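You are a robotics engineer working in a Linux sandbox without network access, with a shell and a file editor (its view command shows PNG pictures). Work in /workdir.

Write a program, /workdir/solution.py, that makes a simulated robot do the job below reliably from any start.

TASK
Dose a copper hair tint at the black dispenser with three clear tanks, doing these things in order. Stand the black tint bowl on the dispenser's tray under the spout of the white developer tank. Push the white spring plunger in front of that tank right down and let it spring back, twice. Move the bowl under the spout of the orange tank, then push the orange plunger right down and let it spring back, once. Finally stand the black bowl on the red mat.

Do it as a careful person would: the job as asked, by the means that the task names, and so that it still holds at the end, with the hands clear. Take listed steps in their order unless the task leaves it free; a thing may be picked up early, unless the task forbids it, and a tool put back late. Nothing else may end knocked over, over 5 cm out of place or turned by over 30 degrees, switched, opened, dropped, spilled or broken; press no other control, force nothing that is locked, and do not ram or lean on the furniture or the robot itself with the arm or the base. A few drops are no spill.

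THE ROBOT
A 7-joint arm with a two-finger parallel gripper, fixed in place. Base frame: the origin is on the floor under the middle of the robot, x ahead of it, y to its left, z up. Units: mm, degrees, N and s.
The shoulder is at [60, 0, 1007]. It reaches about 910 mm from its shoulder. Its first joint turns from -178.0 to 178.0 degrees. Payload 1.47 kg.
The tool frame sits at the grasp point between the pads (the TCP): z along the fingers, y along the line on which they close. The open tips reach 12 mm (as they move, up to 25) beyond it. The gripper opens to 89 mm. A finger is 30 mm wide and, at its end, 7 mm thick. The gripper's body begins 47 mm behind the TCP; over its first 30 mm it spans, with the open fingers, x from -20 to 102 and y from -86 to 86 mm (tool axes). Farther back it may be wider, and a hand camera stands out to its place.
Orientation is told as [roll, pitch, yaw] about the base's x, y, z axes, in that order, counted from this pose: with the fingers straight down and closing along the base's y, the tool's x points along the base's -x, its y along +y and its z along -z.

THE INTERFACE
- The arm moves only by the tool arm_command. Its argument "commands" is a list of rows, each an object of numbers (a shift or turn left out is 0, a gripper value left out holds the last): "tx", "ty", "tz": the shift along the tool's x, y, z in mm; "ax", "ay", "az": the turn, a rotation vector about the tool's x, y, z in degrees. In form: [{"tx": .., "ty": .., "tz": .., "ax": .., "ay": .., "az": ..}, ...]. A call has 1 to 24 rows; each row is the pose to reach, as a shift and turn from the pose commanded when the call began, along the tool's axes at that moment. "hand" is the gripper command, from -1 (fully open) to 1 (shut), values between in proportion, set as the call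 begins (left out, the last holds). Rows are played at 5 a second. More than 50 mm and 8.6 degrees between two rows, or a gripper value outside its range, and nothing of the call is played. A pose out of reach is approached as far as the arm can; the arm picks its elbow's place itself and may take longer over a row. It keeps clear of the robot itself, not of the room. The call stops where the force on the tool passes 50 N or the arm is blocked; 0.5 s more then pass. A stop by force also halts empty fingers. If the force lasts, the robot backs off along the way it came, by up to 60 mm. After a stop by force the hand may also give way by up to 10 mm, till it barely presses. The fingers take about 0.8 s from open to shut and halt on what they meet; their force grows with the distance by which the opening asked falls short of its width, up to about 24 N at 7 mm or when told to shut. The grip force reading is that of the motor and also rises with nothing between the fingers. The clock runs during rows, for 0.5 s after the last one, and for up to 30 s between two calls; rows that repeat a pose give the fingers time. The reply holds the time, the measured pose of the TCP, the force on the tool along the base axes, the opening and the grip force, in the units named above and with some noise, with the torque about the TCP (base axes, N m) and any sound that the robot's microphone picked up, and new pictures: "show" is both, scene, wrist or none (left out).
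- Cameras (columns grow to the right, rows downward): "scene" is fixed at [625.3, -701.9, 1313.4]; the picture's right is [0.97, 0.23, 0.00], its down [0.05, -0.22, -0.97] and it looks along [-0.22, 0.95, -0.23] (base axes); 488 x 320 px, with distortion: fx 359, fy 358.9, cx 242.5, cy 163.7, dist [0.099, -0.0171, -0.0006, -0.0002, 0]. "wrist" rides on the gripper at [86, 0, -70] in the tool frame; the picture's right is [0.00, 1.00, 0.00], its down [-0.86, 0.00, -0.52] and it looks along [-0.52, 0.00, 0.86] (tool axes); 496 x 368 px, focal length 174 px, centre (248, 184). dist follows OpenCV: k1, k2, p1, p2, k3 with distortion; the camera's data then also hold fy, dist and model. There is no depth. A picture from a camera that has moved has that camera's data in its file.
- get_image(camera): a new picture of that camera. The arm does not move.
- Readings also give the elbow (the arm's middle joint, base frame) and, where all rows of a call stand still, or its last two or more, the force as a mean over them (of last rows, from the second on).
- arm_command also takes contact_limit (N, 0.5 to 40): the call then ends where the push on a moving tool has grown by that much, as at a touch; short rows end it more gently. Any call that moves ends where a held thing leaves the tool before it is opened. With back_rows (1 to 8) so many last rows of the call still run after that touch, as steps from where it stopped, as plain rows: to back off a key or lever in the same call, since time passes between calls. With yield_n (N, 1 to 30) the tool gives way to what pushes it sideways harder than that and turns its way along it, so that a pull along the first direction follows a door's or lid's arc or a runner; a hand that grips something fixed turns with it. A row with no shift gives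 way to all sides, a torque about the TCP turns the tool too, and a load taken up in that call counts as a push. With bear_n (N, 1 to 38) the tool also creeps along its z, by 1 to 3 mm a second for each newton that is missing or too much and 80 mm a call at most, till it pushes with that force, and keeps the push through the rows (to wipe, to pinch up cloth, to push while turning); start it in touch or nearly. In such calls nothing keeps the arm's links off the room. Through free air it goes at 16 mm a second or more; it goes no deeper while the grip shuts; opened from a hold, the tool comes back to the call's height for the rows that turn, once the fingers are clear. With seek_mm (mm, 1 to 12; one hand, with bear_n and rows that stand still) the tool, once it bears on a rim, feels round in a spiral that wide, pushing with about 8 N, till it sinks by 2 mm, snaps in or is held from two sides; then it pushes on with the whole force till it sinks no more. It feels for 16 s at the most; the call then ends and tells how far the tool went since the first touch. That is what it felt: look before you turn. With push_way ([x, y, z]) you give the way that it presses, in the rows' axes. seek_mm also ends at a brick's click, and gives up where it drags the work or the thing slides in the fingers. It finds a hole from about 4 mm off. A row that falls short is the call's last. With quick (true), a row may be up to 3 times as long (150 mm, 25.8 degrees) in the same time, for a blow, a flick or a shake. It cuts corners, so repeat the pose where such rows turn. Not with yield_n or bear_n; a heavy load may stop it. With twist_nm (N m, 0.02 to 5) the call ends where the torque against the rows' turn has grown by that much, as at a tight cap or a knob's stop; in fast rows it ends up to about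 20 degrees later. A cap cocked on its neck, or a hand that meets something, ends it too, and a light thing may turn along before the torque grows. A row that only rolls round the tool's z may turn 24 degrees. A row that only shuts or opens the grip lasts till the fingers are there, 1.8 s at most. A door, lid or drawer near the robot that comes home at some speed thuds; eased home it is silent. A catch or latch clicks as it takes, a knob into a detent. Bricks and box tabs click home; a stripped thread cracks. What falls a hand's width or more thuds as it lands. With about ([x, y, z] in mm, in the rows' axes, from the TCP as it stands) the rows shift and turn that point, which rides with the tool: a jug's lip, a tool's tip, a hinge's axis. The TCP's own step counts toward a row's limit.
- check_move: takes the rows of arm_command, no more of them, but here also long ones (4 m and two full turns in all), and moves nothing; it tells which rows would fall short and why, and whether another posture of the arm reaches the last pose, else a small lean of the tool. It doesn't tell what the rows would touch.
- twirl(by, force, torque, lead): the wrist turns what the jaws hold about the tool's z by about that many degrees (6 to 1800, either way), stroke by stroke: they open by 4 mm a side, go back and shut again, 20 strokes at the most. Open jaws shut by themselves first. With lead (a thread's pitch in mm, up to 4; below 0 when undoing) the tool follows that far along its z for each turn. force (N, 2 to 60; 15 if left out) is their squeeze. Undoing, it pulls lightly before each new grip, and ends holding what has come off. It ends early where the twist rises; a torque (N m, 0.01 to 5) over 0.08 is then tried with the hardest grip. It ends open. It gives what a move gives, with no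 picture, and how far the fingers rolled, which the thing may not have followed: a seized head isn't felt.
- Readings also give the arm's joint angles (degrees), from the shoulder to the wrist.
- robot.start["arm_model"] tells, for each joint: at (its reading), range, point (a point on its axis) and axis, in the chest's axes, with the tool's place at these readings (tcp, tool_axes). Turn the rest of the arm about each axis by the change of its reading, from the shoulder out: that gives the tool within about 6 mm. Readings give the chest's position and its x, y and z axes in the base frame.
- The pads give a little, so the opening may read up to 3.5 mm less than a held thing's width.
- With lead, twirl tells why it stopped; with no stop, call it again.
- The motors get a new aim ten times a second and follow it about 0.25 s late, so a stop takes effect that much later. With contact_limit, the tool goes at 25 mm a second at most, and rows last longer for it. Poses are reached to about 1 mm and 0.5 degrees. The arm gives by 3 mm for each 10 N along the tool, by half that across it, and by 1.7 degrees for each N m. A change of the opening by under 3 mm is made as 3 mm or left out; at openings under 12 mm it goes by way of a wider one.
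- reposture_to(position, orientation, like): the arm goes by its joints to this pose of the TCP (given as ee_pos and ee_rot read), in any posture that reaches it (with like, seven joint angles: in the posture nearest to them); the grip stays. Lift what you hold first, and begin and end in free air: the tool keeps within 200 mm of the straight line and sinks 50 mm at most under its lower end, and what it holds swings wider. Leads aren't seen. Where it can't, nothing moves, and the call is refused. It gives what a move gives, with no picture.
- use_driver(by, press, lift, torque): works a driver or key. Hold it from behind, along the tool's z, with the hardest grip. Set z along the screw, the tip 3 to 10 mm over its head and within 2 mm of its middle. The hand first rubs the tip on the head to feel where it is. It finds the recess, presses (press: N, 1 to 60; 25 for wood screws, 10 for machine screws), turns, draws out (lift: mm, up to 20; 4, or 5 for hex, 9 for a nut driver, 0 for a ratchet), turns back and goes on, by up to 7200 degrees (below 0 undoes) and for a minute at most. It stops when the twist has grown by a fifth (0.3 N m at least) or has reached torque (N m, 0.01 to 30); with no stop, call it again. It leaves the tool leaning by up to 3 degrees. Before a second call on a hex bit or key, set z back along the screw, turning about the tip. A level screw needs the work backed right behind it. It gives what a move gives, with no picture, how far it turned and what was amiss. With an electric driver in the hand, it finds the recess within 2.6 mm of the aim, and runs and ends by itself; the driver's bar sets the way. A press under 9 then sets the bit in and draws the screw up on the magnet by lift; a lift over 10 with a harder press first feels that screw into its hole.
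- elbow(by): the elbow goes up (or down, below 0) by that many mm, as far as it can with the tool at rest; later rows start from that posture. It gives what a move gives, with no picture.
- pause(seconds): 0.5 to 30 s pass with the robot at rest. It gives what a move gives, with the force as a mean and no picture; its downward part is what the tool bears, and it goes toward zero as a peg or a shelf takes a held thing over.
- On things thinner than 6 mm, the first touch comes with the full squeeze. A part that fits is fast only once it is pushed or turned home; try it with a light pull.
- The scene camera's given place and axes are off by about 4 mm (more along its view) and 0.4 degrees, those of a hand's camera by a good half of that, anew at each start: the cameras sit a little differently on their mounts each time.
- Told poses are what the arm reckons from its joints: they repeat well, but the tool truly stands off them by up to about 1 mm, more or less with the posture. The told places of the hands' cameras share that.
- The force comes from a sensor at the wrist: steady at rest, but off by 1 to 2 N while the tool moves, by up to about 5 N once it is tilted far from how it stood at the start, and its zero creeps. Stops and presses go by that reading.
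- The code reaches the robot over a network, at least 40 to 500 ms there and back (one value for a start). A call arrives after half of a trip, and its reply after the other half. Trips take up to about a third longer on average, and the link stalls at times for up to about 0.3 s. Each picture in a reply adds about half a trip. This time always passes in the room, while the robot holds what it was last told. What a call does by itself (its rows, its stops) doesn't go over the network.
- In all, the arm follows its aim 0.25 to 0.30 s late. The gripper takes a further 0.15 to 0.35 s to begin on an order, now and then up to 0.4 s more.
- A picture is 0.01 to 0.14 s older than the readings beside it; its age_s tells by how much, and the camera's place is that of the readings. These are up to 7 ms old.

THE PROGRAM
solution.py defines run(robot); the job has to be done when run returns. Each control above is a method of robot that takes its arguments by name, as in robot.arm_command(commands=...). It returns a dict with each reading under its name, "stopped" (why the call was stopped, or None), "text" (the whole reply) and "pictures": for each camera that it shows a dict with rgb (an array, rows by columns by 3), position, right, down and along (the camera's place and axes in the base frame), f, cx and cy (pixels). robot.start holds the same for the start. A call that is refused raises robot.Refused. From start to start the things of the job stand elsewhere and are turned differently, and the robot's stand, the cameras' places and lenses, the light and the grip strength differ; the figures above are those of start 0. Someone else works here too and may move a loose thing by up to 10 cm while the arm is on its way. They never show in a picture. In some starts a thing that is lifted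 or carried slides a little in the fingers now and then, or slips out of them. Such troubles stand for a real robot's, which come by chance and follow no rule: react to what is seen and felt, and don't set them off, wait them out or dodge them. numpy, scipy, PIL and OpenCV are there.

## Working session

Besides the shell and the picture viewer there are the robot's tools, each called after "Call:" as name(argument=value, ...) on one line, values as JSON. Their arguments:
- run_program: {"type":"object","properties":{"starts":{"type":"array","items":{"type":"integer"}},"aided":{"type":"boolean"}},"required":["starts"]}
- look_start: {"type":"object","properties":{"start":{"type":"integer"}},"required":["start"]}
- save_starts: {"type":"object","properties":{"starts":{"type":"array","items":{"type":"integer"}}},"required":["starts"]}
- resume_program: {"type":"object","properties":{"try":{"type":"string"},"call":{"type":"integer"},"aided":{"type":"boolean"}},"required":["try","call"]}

Start 0 reads:
clock: 0.0
ee_pos: [188.0, 259.5, 1302.1]
ee_rot: [0.0, 0.0, 0.1]
wrist_force: [0.0, 0.0, 0.0]
wrist_torque: [0.0, 0.0, 0.0]
opening: 88.8
finger_force: 0.0
joint angles: [63.2, -17.3, 0.3, 75.5, 0.1, 121.8, -116.4]
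elbow: [42.9, -33.1, 1302.0]
chest position: [-0.0, -0.1, 1007.1]
chest axes: [[1.0, 0.0004, 0.0], [-0.0004, 1.0, 0.0], [0.0, 0.0, 1.0]]
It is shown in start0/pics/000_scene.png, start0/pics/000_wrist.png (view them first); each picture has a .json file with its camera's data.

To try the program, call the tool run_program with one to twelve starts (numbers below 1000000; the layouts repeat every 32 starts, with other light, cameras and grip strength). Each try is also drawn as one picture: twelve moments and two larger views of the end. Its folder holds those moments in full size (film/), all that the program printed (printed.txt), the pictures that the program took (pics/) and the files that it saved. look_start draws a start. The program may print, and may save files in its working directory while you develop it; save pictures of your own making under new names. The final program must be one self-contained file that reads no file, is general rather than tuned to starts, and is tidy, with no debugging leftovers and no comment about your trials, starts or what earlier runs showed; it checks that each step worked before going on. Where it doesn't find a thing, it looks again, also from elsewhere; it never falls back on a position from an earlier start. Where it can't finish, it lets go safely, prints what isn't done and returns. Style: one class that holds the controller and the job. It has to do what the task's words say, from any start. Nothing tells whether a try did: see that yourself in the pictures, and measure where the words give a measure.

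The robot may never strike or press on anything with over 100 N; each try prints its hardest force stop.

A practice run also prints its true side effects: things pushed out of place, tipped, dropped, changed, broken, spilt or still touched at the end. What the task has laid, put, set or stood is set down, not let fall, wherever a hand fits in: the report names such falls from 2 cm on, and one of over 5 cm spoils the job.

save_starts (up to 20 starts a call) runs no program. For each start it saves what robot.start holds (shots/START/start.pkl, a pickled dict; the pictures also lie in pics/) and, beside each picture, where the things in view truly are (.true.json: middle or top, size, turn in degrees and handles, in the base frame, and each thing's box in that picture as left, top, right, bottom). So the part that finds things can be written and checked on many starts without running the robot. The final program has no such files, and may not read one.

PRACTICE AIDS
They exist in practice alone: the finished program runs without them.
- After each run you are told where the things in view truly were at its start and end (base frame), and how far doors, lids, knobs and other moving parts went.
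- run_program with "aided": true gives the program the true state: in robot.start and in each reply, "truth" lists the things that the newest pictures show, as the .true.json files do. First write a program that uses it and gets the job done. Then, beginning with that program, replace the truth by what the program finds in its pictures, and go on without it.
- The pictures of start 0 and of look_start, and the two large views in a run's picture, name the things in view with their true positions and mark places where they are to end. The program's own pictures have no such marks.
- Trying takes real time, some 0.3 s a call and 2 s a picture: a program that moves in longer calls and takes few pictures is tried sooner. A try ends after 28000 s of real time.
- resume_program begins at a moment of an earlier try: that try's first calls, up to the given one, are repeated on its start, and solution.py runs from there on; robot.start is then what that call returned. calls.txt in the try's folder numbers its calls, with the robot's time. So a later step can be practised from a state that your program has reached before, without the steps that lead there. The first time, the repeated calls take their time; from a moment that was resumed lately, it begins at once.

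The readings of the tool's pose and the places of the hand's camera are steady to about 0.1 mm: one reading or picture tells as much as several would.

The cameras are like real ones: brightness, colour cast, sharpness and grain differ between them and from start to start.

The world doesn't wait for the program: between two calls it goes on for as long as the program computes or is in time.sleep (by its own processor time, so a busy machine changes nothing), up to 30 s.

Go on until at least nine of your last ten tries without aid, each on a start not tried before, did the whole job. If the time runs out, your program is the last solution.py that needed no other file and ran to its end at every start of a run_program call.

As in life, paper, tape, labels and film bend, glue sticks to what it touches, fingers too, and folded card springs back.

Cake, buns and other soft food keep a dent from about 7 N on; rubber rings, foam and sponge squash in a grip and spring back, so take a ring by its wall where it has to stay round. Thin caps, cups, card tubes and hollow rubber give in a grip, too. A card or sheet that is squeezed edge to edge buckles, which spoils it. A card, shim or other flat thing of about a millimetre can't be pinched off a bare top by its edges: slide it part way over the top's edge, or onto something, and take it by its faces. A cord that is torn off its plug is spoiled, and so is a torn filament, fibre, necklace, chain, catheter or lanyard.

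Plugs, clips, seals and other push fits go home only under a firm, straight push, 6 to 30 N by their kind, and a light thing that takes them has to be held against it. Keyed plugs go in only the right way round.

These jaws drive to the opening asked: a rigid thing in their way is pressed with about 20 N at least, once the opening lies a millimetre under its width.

```bash
cd /workdir; ls -laR . | head -50; cat start0/pics/*.json; nproc; free -g; python3 -c "import cv2, scipy, numpy; print(cv2.__version__, scipy.__version__, numpy.__version__)"; pip list 2>/dev/null
```

```text
.:
total 16
drwxr-xr-x  4 agent agent 4096 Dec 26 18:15 .
drwxr-xr-x 22 root  root  4096 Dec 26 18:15 ..
drwxr-xr-x  2 agent agent 4096 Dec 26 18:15 pics
drwxr-xr-x  3 agent agent 4096 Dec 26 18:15 start0

./pics:
total 8
drwxr-xr-x 2 agent agent 4096 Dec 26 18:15 .
drwxr-xr-x 4 agent agent 4096 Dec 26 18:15 ..

./start0:
total 12
drwxr-xr-x 3 agent agent 4096 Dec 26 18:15 .
drwxr-xr-x 4 agent agent 4096 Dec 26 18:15 ..
drwxr-xr-x 2 agent agent 4096 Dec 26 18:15 pics

./start0/pics:
total 476
drwxr-xr-x 2 agent agent   4096 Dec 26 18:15 .
drwxr-xr-x 3 agent agent   4096 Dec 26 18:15 ..
-rw-r--r-- 1 agent agent    275 Jan  1  1970 000_scene.json
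-rw-r--r-- 1 agent agent 217580 Jan  1  1970 000_scene.png
-rw-r--r-- 1 agent agent    192 Jan  1  1970 000_wrist.json
-rw-r--r-- 1 agent agent 246506 Jan  1  1970 000_wrist.png
{"position": [625.3, -701.9, 1313.4], "right": [0.9731, 0.2306, 0.0], "down": [0.0521, -0.2197, -0.9742], "along": [-0.2246, 0.9479, -0.2258], "f": 359.0, "cx": 242.5, "cy": 163.7, "fy": 358.9, "dist": [0.099, -0.0171, -0.0006, -0.0002, 0], "model": "radial", "age_s": 0.081}{"position": [103.7, 259.1, 1372.3], "right": [-0.0002, 1.0, 0.002], "down": [0.8559, -0.0009, 0.5172], "along": [0.5172, 0.0018, -0.8559], "f": 173.5, "cx": 248.0, "cy": 184.0, "age_s": 0.03}2
               total        used        free      shared  buff/cache   available
Mem:               3           0           3           0           0           3
Swap:              0           0           0
4.12.0 1.16.1 2.3.5
```

View /workdir/start0/pics/000_scene.png

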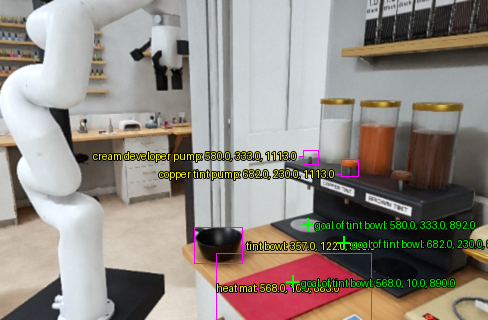

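View /workdir/start0/pics/000_wrist.png

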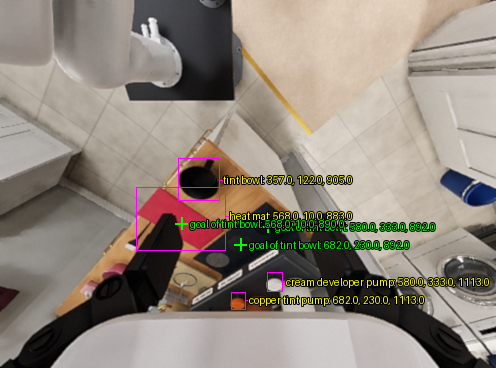

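Call:
save_starts(starts=[0,1,2,3,4,5,6,7,8,9,10,11,12,13,14,15,16,17,18,19])

```text
shots/0: start.pkl, pics/000_scene.true.json, pics/000_wrist.true.json
shots/1: start.pkl, pics/000_scene.true.json, pics/000_wrist.true.json
shots/2: start.pkl, pics/000_scene.true.json, pics/000_wrist.true.json
shots/3: start.pkl, pics/000_scene.true.json, pics/000_wrist.true.json
shots/4: start.pkl, pics/000_scene.true.json, pics/000_wrist.true.json
shots/5: start.pkl, pics/000_scene.true.json, pics/000_wrist.true.json
shots/6: start.pkl, pics/000_scene.true.json, pics/000_wrist.true.json
shots/7: start.pkl, pics/000_scene.true.json, pics/000_wrist.true.json
shots/8: start.pkl, pics/000_scene.true.json, pics/000_wrist.true.json
shots/9: start.pkl, pics/000_scene.true.json, pics/000_wrist.true.json
shots/10: start.pkl, pics/000_scene.true.json, pics/000_wrist.true.json
shots/11: start.pkl, pics/000_scene.true.json, pics/000_wrist.true.json
shots/12: start.pkl, pics/000_scene.true.json, pics/000_wrist.true.json
shots/13: start.pkl, pics/000_scene.true.json, pics/000_wrist.true.json
shots/14: start.pkl, pics/000_scene.true.json, pics/000_wrist.true.json
shots/15: start.pkl, pics/000_scene.true.json, pics/000_wrist.true.json
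shots/16: start.pkl, pics/000_scene.true.json, pics/000_wrist.true.json
shots/17: start.pkl, pics/000_scene.true.json, pics/000_wrist.true.json
shots/18: start.pkl, pics/000_scene.true.json, pics/000_wrist.true.json
shots/19: start.pkl, pics/000_scene.true.json, pics/000_wrist.true.json
```

```bash
cd /workdir; ls shots/0 shots/0/pics; cat shots/0/pics/*.true.json; python3 -c "
import pickle
s=pickle.load(open('shots/0/start.pkl','rb'))
for k,v in s.items():
    if k=='pictures':
        for c,p in v.items():
            print(c,{a:(b if a!='rgb' else b.shape) for a,b in p.items()})
    else: print(k,v)
"
```

```text
shots/0:
pics
start.pkl

shots/0/pics:
000_scene.json
000_scene.png
000_scene.true.json
000_wrist.json
000_wrist.png
000_wrist.true.json
{"time_s": 0.0, "things": [{"name": "tint bowl", "centre": [357.0, 122.0, 905.0], "size": [150.0, 120.0, 51.0], "yaw": 150.0, "tilt": 0, "foot_top_z": [880.0, 931.0], "box": [194, 227, 242, 263]}, {"name": "tray under the cream developer spout", "top": [580.0, 333.0, 892.0], "size": [120.0, 120.0], "yaw": -45.0}, {"name": "cream developer pump", "centre": [580.0, 333.0, 1113.0], "handles": [[580.0, 333.0, 1120.0]], "moves": "slides", "axis": [0.0, 0.0, -1.0], "now": -0.0, "shut_open": [0.0, 22.0], "box": [303, 150, 318, 164]}, {"name": "tray under the copper tint spout", "top": [682.0, 230.0, 892.0], "size": [120.0, 120.0], "yaw": -45.0}, {"name": "copper tint pump", "centre": [682.0, 230.0, 1113.0], "handles": [[682.0, 230.0, 1120.0]], "moves": "slides", "axis": [0.0, 0.0, -1.0], "now": -0.0, "shut_open": [0.0, 22.0], "box": [341, 159, 358, 176]}, {"name": "heat mat", "centre": [568.0, 10.0, 883.0], "size": [165.0, 290.0, 7.0], "yaw": -45.0, "tilt": 0, "foot_top_z": [880.0, 887.0], "box": [216, 253, 371, 329]}]}{"time_s":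 0.0, "things": [{"name": "tint bowl", "centre": [357.0, 122.0, 905.0], "size": [150.0, 120.0, 51.0], "yaw": 150.0, "tilt": 0, "foot_top_z": [880.0, 931.0], "box": [178, 158, 219, 200]}, {"name": "tray under the cream developer spout", "top": [580.0, 333.0, 892.0], "size": [120.0, 120.0], "yaw": -45.0}, {"name": "cream developer pump", "centre": [580.0, 333.0, 1113.0], "handles": [[580.0, 333.0, 1120.0]], "moves": "slides", "axis": [0.0, 0.0, -1.0], "now": -0.0, "shut_open": [0.0, 22.0], "box": [267, 272, 282, 291]}, {"name": "tray under the copper tint spout", "top": [682.0, 230.0, 892.0], "size": [120.0, 120.0], "yaw": -45.0}, {"name": "copper tint pump", "centre": [682.0, 230.0, 1113.0], "handles": [[682.0, 230.0, 1120.0]], "moves": "slides", "axis": [0.0, 0.0, -1.0], "now": -0.0, "shut_open": [0.0, 22.0], "box": [231, 292, 245, 309]}, {"name": "heat mat", "centre": [568.0, 10.0, 883.0], "size": [165.0, 290.0, 7.0], "yaw": -45.0, "tilt": 0, "foot_top_z": [880.0, 887.0], "box": [136, 187, 225, 250]}]}stopped None
text clock: 0.0
ee_pos: [188.0, 259.5, 1302.1]
ee_rot: [0.0, 0.0, 0.1]
wrist_force: [0.0, 0.0, 0.0]
wrist_torque: [0.0, 0.0, 0.0]
opening: 88.8
finger_force: 0.0
joint angles: [63.2, -17.3, 0.3, 75.5, 0.1, 121.8, -116.4]
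elbow: [42.9, -33.1, 1302.0]
chest position: [-0.0, -0.1, 1007.1]
chest axes: [[1.0, 0.0004, 0.0], [-0.0004, 1.0, 0.0], [0.0, 0.0, 1.0]]
clock 0.0
ee_pos [188.0, 259.5, 1302.1]
ee_rot [0.0, 0.0, 0.1]
wrist_force [0.0, 0.0, 0.0]
wrist_torque [0.0, 0.0, 0.0]
opening 88.8
finger_force 0.0
joint angles [63.2, -17.3, 0.3, 75.5, 0.1, 121.8, -116.4]
elbow [42.9, -33.1, 1302.0]
chest position [-0.0, -0.1, 1007.1]
chest axes [[1.0, 0.0004, 0.0], [-0.0004, 1.0, 0.0], [0.0, 0.0, 1.0]]
scene {'position': array([ 625.3, -701.9, 1313.4]), 'right': array([0.9731, 0.2306, 0.    ]), 'down': array([ 0.0521, -0.2197, -0.9742]), 'along': array([-0.2246,  0.9479, -0.2258]), 'f': 359.0, 'cx': 242.5, 'cy': 163.7, 'fy': 358.9, 'dist': array([ 0.099 , -0.0171, -0.0006, -0.0002,  0.    ]), 'model': 'radial', 'age_s': 0.081, 'rgb': (320, 488, 3)}
wrist {'position': array([ 103.7,  259.1, 1372.3]), 'right': array([-2.e-04,  1.e+00,  2.e-03]), 'down': array([ 0.8559, -0.0009,  0.5172]), 'along': array([ 0.5172,  0.0018, -0.8559]), 'f': 173.5, 'cx': 248.0, 'cy': 184.0, 'age_s': 0.03, 'rgb': (368, 496, 3)}
arm_model {'at': [63.24, -17.31, 0.31, 75.49, 0.1, 121.77, -116.45], 'range': [[-175.0, 175.0], [-116.0, 118.0], [-175.0, 175.0], [-3.0, 181.0], [-175.0, 175.0], [-95.0, 178.0], [-175.0, 175.0]], 'point': [[60.0, 0.0, 0.0], [60.0, 0.0, 0.0], [20.8, -77.8, 279.7], [43.1, -33.0, 295.4], [154.2, 191.2, 541.8], [154.2, 191.2, 541.8], [188.0, 259.3, 444.8]], 'axis': [[0.0, 0.0, 1.0], [-0.8929, 0.4502, 0.0], [-0.1339, -0.2656, 0.9547], [-0.8952, 0.4456, -0.0016], [0.3779, 0.7611, 0.5272], [-0.8956, 0.4448, -0.0001], [0.0004, 0.0006, -1.0]], 'slides': [False, False, False, False, False, False, False], 'tcp': [188.1, 259.4, 295.0], 'tool_axes': [[-1.0, -0.0007, -0.0004], [-0.0007, 1.0, 0.0006], [0.0004, 0.0006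, -1.0]]}
```

Call:
save_starts(starts=[20,21,22,23,24,25,26,27,28,29,30,31,32,33,34,35,36,37,38,39])

```text
shots/20: start.pkl, pics/000_scene.true.json, pics/000_wrist.true.json
shots/21: start.pkl, pics/000_scene.true.json, pics/000_wrist.true.json
shots/22: start.pkl, pics/000_scene.true.json, pics/000_wrist.true.json
shots/23: start.pkl, pics/000_scene.true.json, pics/000_wrist.true.json
shots/24: start.pkl, pics/000_scene.true.json, pics/000_wrist.true.json
shots/25: start.pkl, pics/000_scene.true.json, pics/000_wrist.true.json
shots/26: start.pkl, pics/000_scene.true.json, pics/000_wrist.true.json
shots/27: start.pkl, pics/000_scene.true.json, pics/000_wrist.true.json
shots/28: start.pkl, pics/000_scene.true.json, pics/000_wrist.true.json
shots/29: start.pkl, pics/000_scene.true.json, pics/000_wrist.true.json
shots/30: start.pkl, pics/000_scene.true.json, pics/000_wrist.true.json
shots/31: start.pkl, pics/000_scene.true.json, pics/000_wrist.true.json
shots/32: start.pkl, pics/000_scene.true.json, pics/000_wrist.true.json
shots/33: start.pkl, pics/000_scene.true.json, pics/000_wrist.true.json
shots/34: start.pkl, pics/000_scene.true.json, pics/000_wrist.true.json
shots/35: start.pkl, pics/000_scene.true.json, pics/000_wrist.true.json
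shots/36: start.pkl, pics/000_scene.true.json, pics/000_wrist.true.json
shots/37: start.pkl, pics/000_scene.true.json, pics/000_wrist.true.json
shots/38: start.pkl, pics/000_scene.true.json, pics/000_wrist.true.json
shots/39: start.pkl, pics/000_scene.true.json, pics/000_wrist.true.json
```

```bash
cd /workdir; cat > summ.py <<'E'
import pickle,json,sys,glob,os
import numpy as np
ss=sorted(int(os.path.basename(p)) for p in glob.glob('shots/*'))
for i in ss:
    s=pickle.load(open(f'shots/{i}/start.pkl','rb'))
    th={}
    vis={}
    for c in ('scene','wrist'):
        for t in json.load(open(f'shots/{i}/pics/000_{c}.true.json'))['things']:
            th[t['name']]=t; vis.setdefault(t['name'],'');vis[t['name']]+=c[0]
    print(i,'ee',s['ee_pos'],s['ee_rot'],'chest',s['chest position'],'cam',s['pictures']['scene']['position'],s['pictures']['scene']['rgb'].shape,s['pictures']['wrist']['rgb'].shape,s['pictures']['wrist']['f'])
    for n,t in th.items():
        print('    ',n[:28],t.get('centre',t.get('top')),t.get('size'),t.get('yaw'),t.get('shut_open',''),vis[n])
E
python3 summ.py
```

```text
0 ee [188.0, 259.5, 1302.1] [0.0, 0.0, 0.1] chest [-0.0, -0.1, 1007.1] cam [ 625.3 -701.9 1313.4] (320, 488, 3) (368, 496, 3) 173.5
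     tint bowl [357.0, 122.0, 905.0] [150.0, 120.0, 51.0] 150.0  sw
     tray under the cream develop [580.0, 333.0, 892.0] [120.0, 120.0] -45.0  sw
     cream developer pump [580.0, 333.0, 1113.0] None None [0.0, 22.0] sw
     tray under the copper tint s [682.0, 230.0, 892.0] [120.0, 120.0] -45.0  sw
     copper tint pump [682.0, 230.0, 1113.0] None None [0.0, 22.0] sw
     heat mat [568.0, 10.0, 883.0] [165.0, 290.0, 7.0] -45.0  sw
1 ee [102.4, -304.0, 1280.3] [0.0, -0.1, 0.1] chest [-0.0, 0.3, 1006.9] cam [-413.2 -666.6 1348. ] (320, 488, 3) (368, 496, 3) 173.5
     tint bowl [372.0, -364.0, 905.0] [150.0, 120.0, 51.0] 116.0  sw
     tray under the cream develop [645.0, -375.0, 892.0] [120.0, 120.0] -90.0  sw
     cream developer pump [645.0, -375.0, 1113.0] None None [0.0, 22.0] sw
     tray under the copper tint s [645.0, -520.0, 892.0] [120.0, 120.0] -90.0  sw
     copper tint pump [645.0, -520.0, 1113.0] None None [0.0, 22.0] sw
     heat mat [409.0, -595.0, 883.0] [165.0, 290.0, 7.0] -90.0  sw
2 ee [161.5, 277.1, 1279.6] [0.0, 0.1, -0.1] chest [0.1, -0.0, 1007.0] cam [1050.2   47.8 1297.4] (320, 488, 3) (368, 496, 3) 173.5
     tint bowl [235.0, 401.0, 905.0] [150.0, 120.0, 51.0] 85.0  sw
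     tray under the cream develop [225.0, 695.0, 892.0] [120.0, 120.0] 0.0  sw
     cream developer pump [225.0, 695.0, 1113.0] None None [0.0, 22.0] sw
     tray under the copper tint s [370.0, 695.0, 892.0] [120.0, 120.0] 0.0  sw
     copper tint pump [370.0, 695.0, 1113.0] None None [0.0, 22.0] sw
     heat mat [445.0, 459.0, 883.0] [165.0, 290.0, 7.0] 0.0  sw
3 ee [-28.5, -319.1, 1313.1] [0.0, 0.0, -0.1] chest [0.1, 0.3, 1007.0] cam [ 883.    98.9 1436.5] (320, 488, 3) (368, 496, 3) 173.5
     tint bowl [-205.0, -330.0, 905.0] [150.0, 120.0, 51.0] 180.0  ssww
     tray under the cream develop [475.0, -595.0, 892.0] [120.0, 120.0] 180.0  sw
     cream developer pump [475.0, -595.0, 1113.0] None None [0.0, 22.0] sw
     tray under the copper tint s [330.0, -595.0, 892.0] [120.0, 120.0] 180.0  sw
     copper tint pump [330.0, -595.0, 1113.0] None None [0.0, 22.0] sw
     heat mat [255.0, -359.0, 883.0] [165.0, 290.0, 7.0] 180.0  sw
     tint mixer head [-20.0, -603.0, 1040.0] None None [0.0, 105.0] sw
     brown tint pump [185.0, -595.0, 1113.0] None None [0.0, 22.0] sw
     tint brush [70.0, -280.0, 884.0] [200.0, 40.0, 8.0] -177.0  sw
     tint mixer start button [-75.0, -480.0, 906.0] None None [0.0, 2.0] sw
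     test strand tile [70.0, -370.0, 883.0] [100.0, 50.0, 7.0] 180.0  sw
     tint mixer paddle [-20.0, -570.0, 946.0] None None [0.0, 360.0] sw
4 ee [133.2, -291.4, 1320.0] [0.0, 0.0, -0.1] chest [0.2, 0.1, 1007.1] cam [ 615.9  257.7 1330.4] (320, 488, 3) (368, 496, 3) 173.5
     tint bowl [181.0, -356.0, 905.0] [150.0, 120.0, 51.0] -82.0  sw
     tray under the cream develop [225.0, -645.0, 892.0] [120.0, 120.0] 180.0  sw
     cream developer pump [225.0, -645.0, 1113.0] None None [0.0, 22.0] sw
     tray under the copper tint s [80.0, -645.0, 892.0] [120.0, 120.0] 180.0  sw
     copper tint pump [80.0, -645.0, 1113.0] None None [0.0, 22.0] sw
     heat mat [5.0, -409.0, 883.0] [165.0, 290.0, 7.0] 180.0  sw
5 ee [326.4, -173.4, 1280.1] [0.0, -0.1, -0.1] chest [0.0, -0.3, 1007.0] cam [-399.1 -759.  1344. ] (320, 488, 3) (368, 496, 3) 173.5
     tint bowl [257.0, -324.0, 905.0] [150.0, 120.0, 51.0] -86.0  sw
     tray under the cream develop [495.0, -325.0, 892.0] [120.0, 120.0] -90.0  sw
     cream developer pump [495.0, -325.0, 1113.0] None None [0.0, 22.0] sw
     tray under the copper tint s [495.0, -470.0, 892.0] [120.0, 120.0] -90.0  sw
     copper tint pump [495.0, -470.0, 1113.0] None None [0.0, 22.0] sw
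     heat mat [259.0, -545.0, 883.0] [165.0, 290.0, 7.0] -90.0  sw
6 ee [264.8, -180.7, 1279.8] [0.0, 0.0, 0.0] chest [0.1, -0.1, 1007.0] cam [ 971.9 -147.6 1389.5] (320, 488, 3) (368, 496, 3) 173.5
     tint bowl [347.0, -455.0, 905.0] [150.0, 120.0, 51.0] 93.0  sw
     tray under the cream develop [325.0, -745.0, 892.0] [120.0, 120.0] 180.0  sw
     cream developer pump [325.0, -745.0, 1113.0] None None [0.0, 22.0] sw
     tray under the copper tint s [180.0, -745.0, 892.0] [120.0, 120.0] 180.0  sw
     copper tint pump [180.0, -745.0, 1113.0] None None [0.0, 22.0] sw
     heat mat [105.0, -509.0, 883.0] [165.0, 290.0, 7.0] 180.0  sw
7 ee [320.4, 1.8, 1279.7] [0.0, 0.1, 0.0] chest [-0.1, 0.0, 1007.1] cam [ -464.6 -1057.6  1486.9] (320, 488, 3) (368, 496, 3) 173.5
     tint bowl [360.0, -255.0, 905.0] [150.0, 120.0, 51.0] -85.0  sw
     tray under the cream develop [595.0, -275.0, 892.0] [120.0, 120.0] -90.0  sw
     cream developer pump [595.0, -275.0, 1113.0] None None [0.0, 22.0] sw
     tray under the copper tint s [595.0, -420.0, 892.0] [120.0, 120.0] -90.0  sw
     copper tint pump [595.0, -420.0, 1113.0] None None [0.0, 22.0] sw
     heat mat [359.0, -495.0, 883.0] [165.0, 290.0, 7.0] -90.0  sw
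8 ee [144.9, 285.9, 1280.6] [0.1, 0.0, 0.0] chest [-0.1, -0.1, 1007.2] cam [1265.  -289.2 1481.5] (320, 488, 3) (368, 496, 3) 173.5
     tint bowl [258.0, 325.0, 905.0] [150.0, 120.0, 51.0] -79.0  sw
     tray under the cream develop [275.0, 595.0, 892.0] [120.0, 120.0] 0.0  sw
     cream developer pump [275.0, 595.0, 1113.0] None None [0.0, 22.0] sw
     tray under the copper tint s [420.0, 595.0, 892.0] [120.0, 120.0] 0.0  sw
     copper tint pump [420.0, 595.0, 1113.0] None None [0.0, 22.0] sw
     heat mat [495.0, 359.0, 883.0] [165.0, 290.0, 7.0] 0.0  sw
9 ee [127.2, 294.9, 1280.2] [0.1, 0.0, 0.1] chest [-0.0, -0.1, 1007.1] cam [-359.8  522.6 1469.9] (320, 488, 3) (368, 496, 3) 173.5
     tint bowl [299.0, 210.0, 905.0] [150.0, 120.0, 51.0] 114.0  sw
     tray under the cream develop [509.0, 403.0, 892.0] [120.0, 120.0] -45.0  sw
     cream developer pump [509.0, 403.0, 1113.0] None None [0.0, 22.0] sw
     tray under the copper tint s [612.0, 301.0, 892.0] [120.0, 120.0] -45.0  sw
     copper tint pump [612.0, 301.0, 1113.0] None None [0.0, 22.0] sw
     heat mat [498.0, 81.0, 883.0] [165.0, 290.0, 7.0] -45.0  sw
10 ee [237.7, -272.4, 1280.0] [0.0, 0.0, 0.0] chest [0.0, 0.1, 1006.9] cam [ 357.2  720.9 1401.2] (320, 488, 3) (368, 496, 3) 173.5
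     tint bowl [567.0, 3.0, 905.0] [150.0, 120.0, 51.0] -22.0  sw
     tray under the cream develop [845.0, 25.0, 892.0] [120.0, 120.0] -90.0  sw
     cream developer pump [845.0, 25.0, 1113.0] None None [0.0, 22.0] sw
     tray under the copper tint s [845.0, -120.0, 892.0] [120.0, 120.0] -90.0  sw
     copper tint pump [845.0, -120.0, 1113.0] None None [0.0, 22.0] sw
     heat mat [609.0, -195.0, 883.0] [165.0, 290.0, 7.0] -90.0  sw
11 ee [301.4, 250.3, 1280.8] [0.1, -0.1, 0.1] chest [0.0, -0.1, 1007.0] cam [ 144.6 -689.9 1303.3] (320, 488, 3) (368, 496, 3) 173.5
     tint bowl [422.0, 74.0, 905.0] [150.0, 120.0, 51.0] -45.0  sw
     tray under the cream develop [650.0, 262.0, 892.0] [120.0, 120.0] -45.0  sw
     cream developer pump [650.0, 262.0, 1113.0] None None [0.0, 22.0] sw
     tray under the copper tint s [753.0, 159.0, 892.0] [120.0, 120.0] -45.0  sw
     copper tint pump [753.0, 159.0, 1113.0] None None [0.0, 22.0] sw
     heat mat [639.0, -61.0, 883.0] [165.0, 290.0, 7.0] -45.0  sw
12 ee [351.9, -167.5, 1280.1] [0.0, -0.1, 0.0] chest [-0.1, -0.0, 1007.0] cam [ 569.4  588.7 1464.6] (320, 488, 3) (368, 496, 3) 173.5
     tint bowl [667.0, -86.0, 905.0] [150.0, 120.0, 51.0] 16.0  sw
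     tray under the cream develop [827.0, -226.0, 892.0] [120.0, 120.0] -135.0  sw
     cream developer pump [827.0, -226.0, 1113.0] None None [0.0, 22.0] sw
     tray under the copper tint s [725.0, -329.0, 892.0] [120.0, 120.0] -135.0  sw
     copper tint pump [725.0, -329.0, 1113.0] None None [0.0, 22.0] sw
     heat mat [505.0, -215.0, 883.0] [165.0, 290.0, 7.0] -135.0  sw
     brown tint pump [622.0, -431.0, 1113.0] None None [0.0, 22.0] sw
     tint brush [318.0, -289.0, 884.0] [200.0, 40.0, 8.0] -132.0  sw
     test strand tile [382.0, -353.0, 883.0] [100.0, 50.0, 7.0] -135.0  sw
13 ee [310.3, 78.8, 1280.1] [0.0, -0.1, -0.1] chest [-0.1, 0.1, 1007.0] cam [ 882.  -272.8 1367.6] (320, 488, 3) (368, 496, 3) 173.5
     tint bowl [314.0, 383.0, 905.0] [150.0, 120.0, 51.0] -113.0  sw
     tray under the cream develop [275.0, 645.0, 892.0] [120.0, 120.0] 0.0  sw
     cream developer pump [275.0, 645.0, 1113.0] None None [0.0, 22.0] sw
     tray under the copper tint s [420.0, 645.0, 892.0] [120.0, 120.0] 0.0  sw
     copper tint pump [420.0, 645.0, 1113.0] None None [0.0, 22.0] sw
     heat mat [495.0, 409.0, 883.0] [165.0, 290.0, 7.0] 0.0  sw
14 ee [247.6, -202.8, 1280.0] [0.0, 0.2, 0.1] chest [-0.0, -0.1, 1007.1] cam [ 782.9  140.3 1347.6] (320, 488, 3) (368, 496, 3) 173.5
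     tint bowl [342.0, -403.0, 905.0] [150.0, 120.0, 51.0] 151.0  sw
     tray under the cream develop [325.0, -645.0, 892.0] [120.0, 120.0] 180.0  sw
     cream developer pump [325.0, -645.0, 1113.0] None None [0.0, 22.0] sw
     tray under the copper tint s [180.0, -645.0, 892.0] [120.0, 120.0] 180.0  sw
     copper tint pump [180.0, -645.0, 1113.0] None None [0.0, 22.0] sw
     heat mat [105.0, -409.0, 883.0] [165.0, 290.0, 7.0] 180.0  sw
15 ee [179.5, -265.2, 1313.5] [0.0, 0.0, 0.0] chest [0.0, -0.0, 1007.1] cam [ -692.2 -1077.5  1611.6] (320, 488, 3) (368, 496, 3) 173.5
     tint bowl [315.0, -378.0, 905.0] [150.0, 120.0, 51.0] -32.0  sw
     tray under the cream develop [474.0, -580.0, 892.0] [120.0, 120.0] -135.0  sw
     cream developer pump [474.0, -580.0, 1113.0] None None [0.0, 22.0] sw
     tray under the copper tint s [371.0, -682.0, 892.0] [120.0, 120.0] -135.0  sw
     copper tint pump [371.0, -682.0, 1113.0] None None [0.0, 22.0] sw
     heat mat [151.0, -568.0, 883.0] [165.0, 290.0, 7.0] -135.0  sw
16 ee [316.7, 47.6, 1311.0] [0.0, 0.0, 0.0] chest [-0.0, 0.2, 1006.9] cam [-401.9 -512.3 1297.3] (320, 488, 3) (368, 496, 3) 173.5
     tint bowl [354.0, -251.0, 905.0] [150.0, 120.0, 51.0] 159.0  sw
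     tray under the cream develop [595.0, -225.0, 892.0] [120.0, 120.0] -90.0  sw
     cream developer pump [595.0, -225.0, 1113.0] None None [0.0, 22.0] sw
     tray under the copper tint s [595.0, -370.0, 892.0] [120.0, 120.0] -90.0  sw
     copper tint pump [595.0, -370.0, 1113.0] None None [0.0, 22.0] sw
     heat mat [359.0, -445.0, 883.0] [165.0, 290.0, 7.0] -90.0  sw
17 ee [-61.4, -314.3, 1304.0] [0.0, 0.0, 0.0] chest [-0.1, -0.0, 1007.1] cam [ 819.   102.6 1370.6] (320, 488, 3) (368, 496, 3) 173.5
     tint bowl [-205.0, -430.0, 905.0] [150.0, 120.0, 51.0] 180.0  ssww
     tray under the cream develop [475.0, -695.0, 892.0] [120.0, 120.0] 180.0  sw
     cream developer pump [475.0, -695.0, 1113.0] None None [0.0, 22.0] sw
     tray under the copper tint s [330.0, -695.0, 892.0] [120.0, 120.0] 180.0  sw
     copper tint pump [330.0, -695.0, 1113.0] None None [0.0, 22.0] sw
     heat mat [255.0, -459.0, 883.0] [165.0, 290.0, 7.0] 180.0  sw
     tint brush [70.0, -380.0, 884.0] [200.0, 40.0, 8.0] -177.0  sw
18 ee [270.1, -173.3, 1279.7] [0.1, 0.0, 0.0] chest [0.1, -0.0, 1007.0] cam [ 149.6 -954.7 1436.9] (320, 488, 3) (368, 496, 3) 173.5
     tint bowl [419.0, -85.0, 905.0] [150.0, 120.0, 51.0] 90.0  sw
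     tray under the cream develop [695.0, -125.0, 892.0] [120.0, 120.0] -90.0  sw
     cream developer pump [695.0, -125.0, 1113.0] None None [0.0, 22.0] sw
     tray under the copper tint s [695.0, -270.0, 892.0] [120.0, 120.0] -90.0  sw
     copper tint pump [695.0, -270.0, 1113.0] None None [0.0, 22.0] sw
     heat mat [459.0, -345.0, 883.0] [165.0, 290.0, 7.0] -90.0  sw
19 ee [287.7, -140.6, 1303.6] [0.0, 0.0, -0.2] chest [-0.0, 0.1, 1006.9] cam [ 516.1  313.1 1485.1] (320, 488, 3) (368, 496, 3) 173.5
     tint bowl [388.0, -411.0, 905.0] [150.0, 120.0, 51.0] 90.0  sw
     tray under the cream develop [425.0, -645.0, 892.0] [120.0, 120.0] 180.0  sw
     cream developer pump [425.0, -645.0, 1113.0] None None [0.0, 22.0] sw
     tray under the copper tint s [280.0, -645.0, 892.0] [120.0, 120.0] 180.0  sw
     copper tint pump [280.0, -645.0, 1113.0] None None [0.0, 22.0] sw
     heat mat [205.0, -409.0, 883.0] [165.0, 290.0, 7.0] 180.0  sw
20 ee [307.2, 92.0, 1279.6] [0.0, 0.0, 0.1] chest [0.1, -0.2, 1007.0] cam [ 661.4  759.5 1318.9] (320, 488, 3) (368, 496, 3) 173.5
     tint bowl [687.0, 14.0, 905.0] [150.0, 120.0, 51.0] -67.0  sw
     tray under the cream develop [827.0, -155.0, 892.0] [120.0, 120.0] -135.0  sw
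     cream developer pump [827.0, -155.0, 1113.0] None None [0.0, 22.0] sw
     tray under the copper tint s [725.0, -258.0, 892.0] [120.0, 120.0] -135.0  sw
     copper tint pump [725.0, -258.0, 1113.0] None None [0.0, 22.0] sw
     heat mat [505.0, -144.0, 883.0] [165.0, 290.0, 7.0] -135.0  sw
21 ee [204.5, -247.0, 1279.9] [0.0, 0.0, 0.0] chest [-0.1, 0.0, 1007.1] cam [ 787.8  614.5 1269.2] (320, 488, 3) (368, 496, 3) 173.5
     tint bowl [563.0, 9.0, 905.0] [150.0, 120.0, 51.0] -37.0  sw
     tray under the cream develop [686.0, -155.0, 892.0] [120.0, 120.0] -135.0  sw
     cream developer pump [686.0, -155.0, 1113.0] None None [0.0, 22.0] sw
     tray under the copper tint s [583.0, -258.0, 892.0] [120.0, 120.0] -135.0  sw
     copper tint pump [583.0, -258.0, 1113.0] None None [0.0, 22.0] sw
     heat mat [363.0, -144.0, 883.0] [165.0, 290.0, 7.0] -135.0  sw
     brown tint pump [481.0, -361.0, 1113.0] None None [0.0, 22.0] sw
     tint mixer head [342.0, -511.0, 1040.0] None None [0.0, 105.0] sw
     tint brush [176.0, -219.0, 884.0] [200.0, 40.0, 8.0] -132.0  sw
     test strand tile [240.0, -283.0, 883.0] [100.0, 50.0, 7.0] -135.0  sw
     tint mixer paddle [318.0, -488.0, 946.0] None None [0.0, 360.0] sw
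     tint mixer start button [216.0, -463.0, 906.0] None None [0.0, 2.0] sw
22 ee [297.5, -120.5, 1279.3] [0.0, 0.1, 0.2] chest [-0.1, 0.1, 1007.1] cam [ 694.5 -887.3 1349.8] (320, 488, 3) (368, 496, 3) 173.5
     tint bowl [531.0, -45.0, 905.0] [150.0, 120.0, 51.0] 145.0  sw
     tray under the cream develop [721.0, 120.0, 892.0] [120.0, 120.0] -45.0  sw
     cream developer pump [721.0, 120.0, 1113.0] None None [0.0, 22.0] sw
     tray under the copper tint s [824.0, 18.0, 892.0] [120.0, 120.0] -45.0  sw
     copper tint pump [824.0, 18.0, 1113.0] None None [0.0, 22.0] sw
     heat mat [710.0, -202.0, 883.0] [165.0, 290.0, 7.0] -45.0  sw
23 ee [14.3, -320.1, 1280.4] [-0.1, 0.0, -0.1] chest [0.1, -0.0, 1007.0] cam [-503.9 -413.5 1414.3] (320, 488, 3) (368, 496, 3) 173.5
     tint bowl [371.0, -295.0, 905.0] [150.0, 120.0, 51.0] -80.0  sw
     tray under the cream develop [545.0, -509.0, 892.0] [120.0, 120.0] -135.0  sw
     cream developer pump [545.0, -509.0, 1113.0] None None [0.0, 22.0] sw
     tray under the copper tint s [442.0, -612.0, 892.0] [120.0, 120.0] -135.0  sw
     copper tint pump [442.0, -612.0, 1113.0] None None [0.0, 22.0] sw
     heat mat [222.0, -498.0, 883.0] [165.0, 290.0, 7.0] -135.0  sw
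24 ee [225.2, -227.8, 1280.2] [0.0, 0.0, 0.0] chest [-0.0, -0.1, 1007.1] cam [1414.4  -71.7 1571.8] (320, 488, 3) (368, 496, 3) 173.5
     tint bowl [540.0, -414.0, 905.0] [150.0, 120.0, 51.0] 66.0  sw
     tray under the cream develop [525.0, -645.0, 892.0] [120.0, 120.0] 180.0  sw
     cream developer pump [525.0, -645.0, 1113.0] None None [0.0, 22.0] sw
     tray under the copper tint s [380.0, -645.0, 892.0] [120.0, 120.0] 180.0  sw
     copper tint pump [380.0, -645.0, 1113.0] None None [0.0, 22.0] sw
     heat mat [305.0, -409.0, 883.0] [165.0, 290.0, 7.0] 180.0  sw
     tint brush [120.0, -329.0, 884.0] [200.0, 40.0, 8.0] -177.0  sw
     brown tint pump [235.0, -645.0, 1113.0] None None [0.0, 22.0] sw
25 ee [311.5, 75.8, 1280.4] [0.0, -0.1, 0.0] chest [0.1, -0.2, 1006.9] cam [  921.9 -1280.5  1578.4] (320, 488, 3) (368, 496, 3) 173.5
     tint bowl [433.0, -331.0, 905.0] [150.0, 120.0, 51.0] -45.0  sw
     tray under the cream develop [651.0, -92.0, 892.0] [120.0, 120.0] -45.0  sw
     cream developer pump [651.0, -92.0, 1113.0] None None [0.0, 22.0] sw
     tray under the copper tint s [753.0, -194.0, 892.0] [120.0, 120.0] -45.0  sw
     copper tint pump [753.0, -194.0, 1113.0] None None [0.0, 22.0] sw
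     heat mat [639.0, -414.0, 883.0] [165.0, 290.0, 7.0] -45.0  sw
26 ee [312.9, 68.4, 1305.2] [0.0, 0.0, 0.0] chest [0.1, -0.2, 1007.0] cam [ 746.7  656.9 1418.8] (320, 488, 3) (368, 496, 3) 173.5
     tint bowl [546.0, 23.0, 905.0] [150.0, 120.0, 51.0] -83.0  sw
     tray under the cream develop [757.0, -155.0, 892.0] [120.0, 120.0] -135.0  sw
     cream developer pump [757.0, -155.0, 1113.0] None None [0.0, 22.0] sw
     tray under the copper tint s [654.0, -258.0, 892.0] [120.0, 120.0] -135.0  sw
     copper tint pump [654.0, -258.0, 1113.0] None None [0.0, 22.0] sw
     heat mat [434.0, -144.0, 883.0] [165.0, 290.0, 7.0] -135.0  sw
27 ee [135.6, -290.6, 1279.8] [0.0, 0.0, 0.0] chest [-0.1, -0.0, 1007.1] cam [   93.9 -1073.8  1483.7] (320, 488, 3) (368, 496, 3) 173.5
     tint bowl [421.0, -269.0, 905.0] [150.0, 120.0, 51.0] 123.0  sw
     tray under the cream develop [645.0, -275.0, 892.0] [120.0, 120.0] -90.0  sw
     cream developer pump [645.0, -275.0, 1113.0] None None [0.0, 22.0] sw
     tray under the copper tint s [645.0, -420.0, 892.0] [120.0, 120.0] -90.0  sw
     copper tint pump [645.0, -420.0, 1113.0] None None [0.0, 22.0] sw
     heat mat [409.0, -495.0, 883.0] [165.0, 290.0, 7.0] -90.0  sw
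28 ee [320.2, 6.3, 1279.7] [0.1, 0.1, -0.1] chest [0.0, -0.1, 1007.0] cam [ 808.9  613.5 1394. ] (320, 488, 3) (368, 496, 3) 173.5
     tint bowl [534.0, 34.0, 905.0] [150.0, 120.0, 51.0] -52.0  sw
     tray under the cream develop [757.0, -155.0, 892.0] [120.0, 120.0] -135.0  sw
     cream developer pump [757.0, -155.0, 1113.0] None None [0.0, 22.0] sw
     tray under the copper tint s [654.0, -258.0, 892.0] [120.0, 120.0] -135.0  sw
     copper tint pump [654.0, -258.0, 1113.0] None None [0.0, 22.0] sw
     heat mat [434.0, -144.0, 883.0] [165.0, 290.0, 7.0] -135.0  sw
29 ee [-11.1, -320.3, 1280.0] [0.0, 0.0, 0.0] chest [-0.1, -0.0, 1007.0] cam [ 980.  -268.7 1294.2] (320, 488, 3) (368, 496, 3) 173.5
     tint bowl [244.0, -304.0, 905.0] [150.0, 120.0, 51.0] 63.0  sw
     tray under the cream develop [275.0, -595.0, 892.0] [120.0, 120.0] 180.0  sw
     cream developer pump [275.0, -595.0, 1113.0] None None [0.0, 22.0] sw
     tray under the copper tint s [130.0, -595.0, 892.0] [120.0, 120.0] 180.0  sw
     copper tint pump [130.0, -595.0, 1113.0] None None [0.0, 22.0] sw
     heat mat [55.0, -359.0, 883.0] [165.0, 290.0, 7.0] 180.0  sw
     brown tint pump [-15.0, -595.0, 1113.0] None None [0.0, 22.0] sw
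     test strand tile [-130.0, -370.0, 883.0] [100.0, 50.0, 7.0] 180.0  sw
     tint brush [-130.0, -279.0, 884.0] [200.0, 40.0, 8.0] -177.0  sw
     tint mixer head [-220.0, -603.0, 1040.0] None None [0.0, 105.0] sw
30 ee [312.9, 67.5, 1280.4] [0.0, 0.0, 0.1] chest [-0.0, 0.1, 1006.9] cam [ 351.1  644.1 1485.8] (320, 488, 3) (368, 496, 3) 173.5
     tint bowl [538.0, 17.0, 905.0] [150.0, 120.0, 51.0] 67.0  sw
     tray under the cream develop [757.0, -155.0, 892.0] [120.0, 120.0] -135.0  sw
     cream developer pump [757.0, -155.0, 1113.0] None None [0.0, 22.0] sw
     tray under the copper tint s [654.0, -258.0, 892.0] [120.0, 120.0] -135.0  sw
     copper tint pump [654.0, -258.0, 1113.0] None None [0.0, 22.0] sw
     heat mat [434.0, -144.0, 883.0] [165.0, 290.0, 7.0] -135.0  sw
31 ee [218.1, -234.5, 1280.0] [0.0, 0.0, 0.0] chest [-0.1, 0.1, 1007.0] cam [  233.2 -1279.1  1374.1] (320, 488, 3) (368, 496, 3) 173.5
     tint bowl [321.0, -453.0, 905.0] [150.0, 120.0, 51.0] -47.0  sw
     tray under the cream develop [595.0, -425.0, 892.0] [120.0, 120.0] -90.0  sw
     cream developer pump [595.0, -425.0, 1113.0] None None [0.0, 22.0] sw
     tray under the copper tint s [595.0, -570.0, 892.0] [120.0, 120.0] -90.0  sw
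     copper tint pump [595.0, -570.0, 1113.0] None None [0.0, 22.0] sw
     heat mat [359.0, -645.0, 883.0] [165.0, 290.0, 7.0] -90.0  sw
32 ee [289.7, -137.3, 1279.5] [0.0, 0.1, 0.0] chest [-0.1, -0.1, 1006.8] cam [1010.3 -925.5 1526.1] (320, 488, 3) (368, 496, 3) 173.5
     tint bowl [357.0, 122.0, 905.0] [150.0, 120.0, 51.0] 150.0  sw
     tray under the cream develop [580.0, 333.0, 892.0] [120.0, 120.0] -45.0  sw
     cream developer pump [580.0, 333.0, 1113.0] None None [0.0, 22.0] sw
     tray under the copper tint s [682.0, 230.0, 892.0] [120.0, 120.0] -45.0  sw
     copper tint pump [682.0, 230.0, 1113.0] None None [0.0, 22.0] sw
     heat mat [568.0, 10.0, 883.0] [165.0, 290.0, 7.0] -45.0  sw
33 ee [315.0, -60.4, 1280.5] [-0.1, -0.1, -0.2] chest [0.0, 0.1, 1006.8] cam [-359.6 -589.6 1410.9] (320, 488, 3) (368, 496, 3) 173.5
     tint bowl [372.0, -363.0, 905.0] [150.0, 120.0, 51.0] 116.0  sw
     tray under the cream develop [645.0, -375.0, 892.0] [120.0, 120.0] -90.0  sw
     cream developer pump [645.0, -375.0, 1113.0] None None [0.0, 22.0] sw
     tray under the copper tint s [645.0, -520.0, 892.0] [120.0, 120.0] -90.0  sw
     copper tint pump [645.0, -520.0, 1113.0] None None [0.0, 22.0] sw
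     heat mat [409.0, -595.0, 883.0] [165.0, 290.0, 7.0] -90.0  sw
34 ee [260.2, 187.2, 1331.2] [0.0, 0.0, 0.0] chest [-0.0, -0.0, 1006.9] cam [-500.2  278.8 1320.2] (320, 488, 3) (368, 496, 3) 173.5
     tint bowl [235.0, 401.0, 905.0] [150.0, 120.0, 51.0] 85.0  sw
     tray under the cream develop [225.0, 695.0, 892.0] [120.0, 120.0] 0.0  sw
     cream developer pump [225.0, 695.0, 1113.0] None None [0.0, 22.0] sw
     tray under the copper tint s [370.0, 695.0, 892.0] [120.0, 120.0] 0.0  sw
     copper tint pump [370.0, 695.0, 1113.0] None None [0.0, 22.0] sw
     heat mat [445.0, 459.0, 883.0] [165.0, 290.0, 7.0] 0.0  sw
35 ee [-30.7, -318.8, 1314.9] [0.0, 0.0, -0.1] chest [-0.0, 0.1, 1007.0] cam [1042.3 -101.2 1276. ] (320, 488, 3) (368, 496, 3) 173.5
     tint bowl [-205.0, -330.0, 905.0] [150.0, 120.0, 51.0] 180.0  ssww
     tray under the cream develop [475.0, -595.0, 892.0] [120.0, 120.0] 180.0  sw
     cream developer pump [475.0, -595.0, 1113.0] None None [0.0, 22.0] sw
     tray under the copper tint s [330.0, -595.0, 892.0] [120.0, 120.0] 180.0  sw
     copper tint pump [330.0, -595.0, 1113.0] None None [0.0, 22.0] sw
     heat mat [255.0, -359.0, 883.0] [165.0, 290.0, 7.0] 180.0  sw
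     tint mixer head [-20.0, -603.0, 1040.0] None None [0.0, 105.0] sw
     brown tint pump [185.0, -595.0, 1113.0] None None [0.0, 22.0] sw
     tint brush [70.0, -280.0, 884.0] [200.0, 40.0, 8.0] -177.0  sw
     tint mixer start button [-75.0, -480.0, 906.0] None None [0.0, 2.0] sw
     test strand tile [70.0, -370.0, 883.0] [100.0, 50.0, 7.0] 180.0  sw
     tint mixer paddle [-20.0, -570.0, 946.0] None None [0.0, 360.0] sw
36 ee [46.2, -317.2, 1280.0] [-0.1, 0.0, 0.1] chest [0.1, 0.1, 1007.1] cam [ 829.3  -46.3 1430.3] (320, 488, 3) (368, 496, 3) 173.5
     tint bowl [181.0, -356.0, 905.0] [150.0, 120.0, 51.0] -82.0  sw
     tray under the cream develop [225.0, -645.0, 892.0] [120.0, 120.0] 180.0  sw
     cream developer pump [225.0, -645.0, 1113.0] None None [0.0, 22.0] sw
     tray under the copper tint s [80.0, -645.0, 892.0] [120.0, 120.0] 180.0  sw
     copper tint pump [80.0, -645.0, 1113.0] None None [0.0, 22.0] sw
     heat mat [5.0, -409.0, 883.0] [165.0, 290.0, 7.0] 180.0  sw
     brown tint pump [-65.0, -645.0, 1113.0] None None [0.0, 22.0] sw
37 ee [180.2, -315.8, 1279.9] [0.0, 0.0, -0.1] chest [-0.0, 0.1, 1006.9] cam [  -34.5 -1069.1  1462.1] (320, 488, 3) (368, 496, 3) 173.5
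     tint bowl [257.0, -324.0, 905.0] [150.0, 120.0, 51.0] -86.0  sw
     tray under the cream develop [495.0, -325.0, 892.0] [120.0, 120.0] -90.0  sw
     cream developer pump [495.0, -325.0, 1113.0] None None [0.0, 22.0] sw
     tray under the copper tint s [495.0, -470.0, 892.0] [120.0, 120.0] -90.0  sw
     copper tint pump [495.0, -470.0, 1113.0] None None [0.0, 22.0] sw
     heat mat [259.0, -545.0, 883.0] [165.0, 290.0, 7.0] -90.0  sw
38 ee [9.7, -320.3, 1280.0] [0.0, 0.0, 0.0] chest [0.1, 0.0, 1006.9] cam [ 825.1   28.2 1351.6] (320, 488, 3) (368, 496, 3) 173.5
     tint bowl [347.0, -455.0, 905.0] [150.0, 120.0, 51.0] 93.0  sw
     tray under the cream develop [325.0, -745.0, 892.0] [120.0, 120.0] 180.0  sw
     cream developer pump [325.0, -745.0, 1113.0] None None [0.0, 22.0] sw
     tray under the copper tint s [180.0, -745.0, 892.0] [120.0, 120.0] 180.0  sw
     copper tint pump [180.0, -745.0, 1113.0] None None [0.0, 22.0] sw
     heat mat [105.0, -509.0, 883.0] [165.0, 290.0, 7.0] 180.0  sw
     tint brush [-80.0, -429.0, 884.0] [200.0, 40.0, 8.0] -177.0  sw
39 ee [312.1, -73.5, 1280.2] [0.0, -0.1, -0.1] chest [-0.0, 0.0, 1007.3] cam [-225.6 -864.8 1297.9] (320, 488, 3) (368, 496, 3) 173.5
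     tint bowl [360.0, -255.0, 905.0] [150.0, 120.0, 51.0] -85.0  sw
     tray under the cream develop [595.0, -275.0, 892.0] [120.0, 120.0] -90.0  sw
     cream developer pump [595.0, -275.0, 1113.0] None None [0.0, 22.0] sw
     tray under the copper tint s [595.0, -420.0, 892.0] [120.0, 120.0] -90.0  sw
     copper tint pump [595.0, -420.0, 1113.0] None None [0.0, 22.0] sw
     heat mat [359.0, -495.0, 883.0] [165.0, 290.0, 7.0] -90.0  sw
```

```bash
cd /workdir; cat > mont.py <<'E'
import sys,cv2,numpy as np
def mont(files,cols,out,scale=1.0,labels=None):
    ims=[cv2.imread(f) if isinstance(f,str) else f for f in files]
    ims=[cv2.resize(i,None,fx=scale,fy=scale,interpolation=cv2.INTER_CUBIC if scale>1 else cv2.INTER_AREA) for i in ims]
    h=max(i.shape[0] for i in ims);w=max(i.shape[1] for i in ims)
    rows=(len(ims)+cols-1)//cols
    M=np.zeros((rows*h,cols*w,3),np.uint8)
    for k,i in enumerate(ims):
        r,c=divmod(k,cols);M[r*h:r*h+i.shape[0],c*w:c*w+i.shape[1]]=i
        if labels: cv2.putText(M,str(labels[k]),(c*w+4,r*h+16),0,0.55,(0,255,255),2)
    cv2.imwrite(out,M)
E
mkdir -p v; python3 -c "
from mont import *
for c in ('scene','wrist'):
  for k in range(3):
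    ids=list(range(12*k,12*k+12))
    mont([f'shots/{i}/pics/000_{c}.png' for i in ids],4,f'v/{c}{k}.png',1.0,ids)
"; cat shots/3/pics/000_wrist.true.json
```

```text
{"time_s": 0.0, "things": [{"name": "tint bowl", "centre": [452.0, -353.0, 905.0], "size": [150.0, 120.0, 51.0], "yaw": -9.0, "tilt": 0, "foot_top_z": [880.0, 931.0], "box": [225, 229, 256, 261]}, {"name": "tray under the cream developer spout", "top": [475.0, -595.0, 892.0], "size": [120.0, 120.0], "yaw": 180.0}, {"name": "cream developer pump", "centre": [475.0, -595.0, 1113.0], "handles": [[475.0, -595.0, 1120.0]], "moves": "slides", "axis": [0.0, 0.0, -1.0], "now": -0.0, "shut_open": [0.0, 22.0], "box": [159, 300, 165, 309]}, {"name": "tray under the copper tint spout", "top": [330.0, -595.0, 892.0], "size": [120.0, 120.0], "yaw": 180.0}, {"name": "copper tint pump", "centre": [330.0, -595.0, 1113.0], "handles": [[330.0, -595.0, 1120.0]], "moves": "slides", "axis": [0.0, 0.0, -1.0], "now": -0.0, "shut_open": [0.0, 22.0]}, {"name": "heat mat", "centre": [255.0, -359.0, 883.0], "size": [165.0, 290.0, 7.0], "yaw": 180.0, "tilt": 0, "foot_top_z": [880.0, 887.0], "box": [192, 181, 280, 219]}, {"name": "tint mixer head", "centre": [-20.0, -603.0, 1040.0], "handles": [[-20.0, -506.0, 1040.0]], "moves": "slides", "axis": [0.0, 0.0, 1.0], "now": -0.0, "shut_open": [0.0, 105.0], "box": [29, 114, 157, 158]}, {"name": "brown tint pump", "centre": [185.0, -595.0, 1113.0], "handles": [[185.0, -595.0, 1120.0]], "moves": "slides", "axis": [0.0, 0.0, -1.0], "now": -0.0, "shut_open": [0.0, 22.0], "box": [112, 226, 134, 246]}, {"name": "tint brush", "centre": [70.0, -280.0, 884.0], "size": [200.0, 40.0, 8.0], "yaw": -177.0, "tilt": 0, "foot_top_z": [880.0, 888.0], "box": [254, 116, 268, 181]}, {"name": "tint mixer start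 button", "centre": [-75.0, -480.0, 906.0], "handles": [[-75.0, -480.0, 909.0]], "moves": "slides", "axis": [0.0, 0.0, -1.0], "now": -0.0, "shut_open": [0.0, 2.0], "box": [178, 94, 187, 103]}, {"name": "test strand tile", "centre": [70.0, -370.0, 883.0], "size": [100.0, 50.0, 7.0], "yaw": 180.0, "tilt": 0, "foot_top_z": [880.0, 887.0], "box": [221, 135, 240, 167]}, {"name": "tint bowl", "centre": [-205.0, -330.0, 905.0], "size": [150.0, 120.0, 51.0], "yaw": 180.0, "tilt": 0, "foot_top_z": [880.0, 931.0], "box": [212, 0, 272, 71]}, {"name": "tint mixer paddle", "centre": [-20.0, -570.0, 946.0], "moves": "turns", "axis": [0.0, 0.0, 1.0], "pivot": [-20.0, -570.0, 980.0], "now": -0.0, "shut_open": [0.0, 360.0], "box": [139, 112, 152, 129]}]}
```

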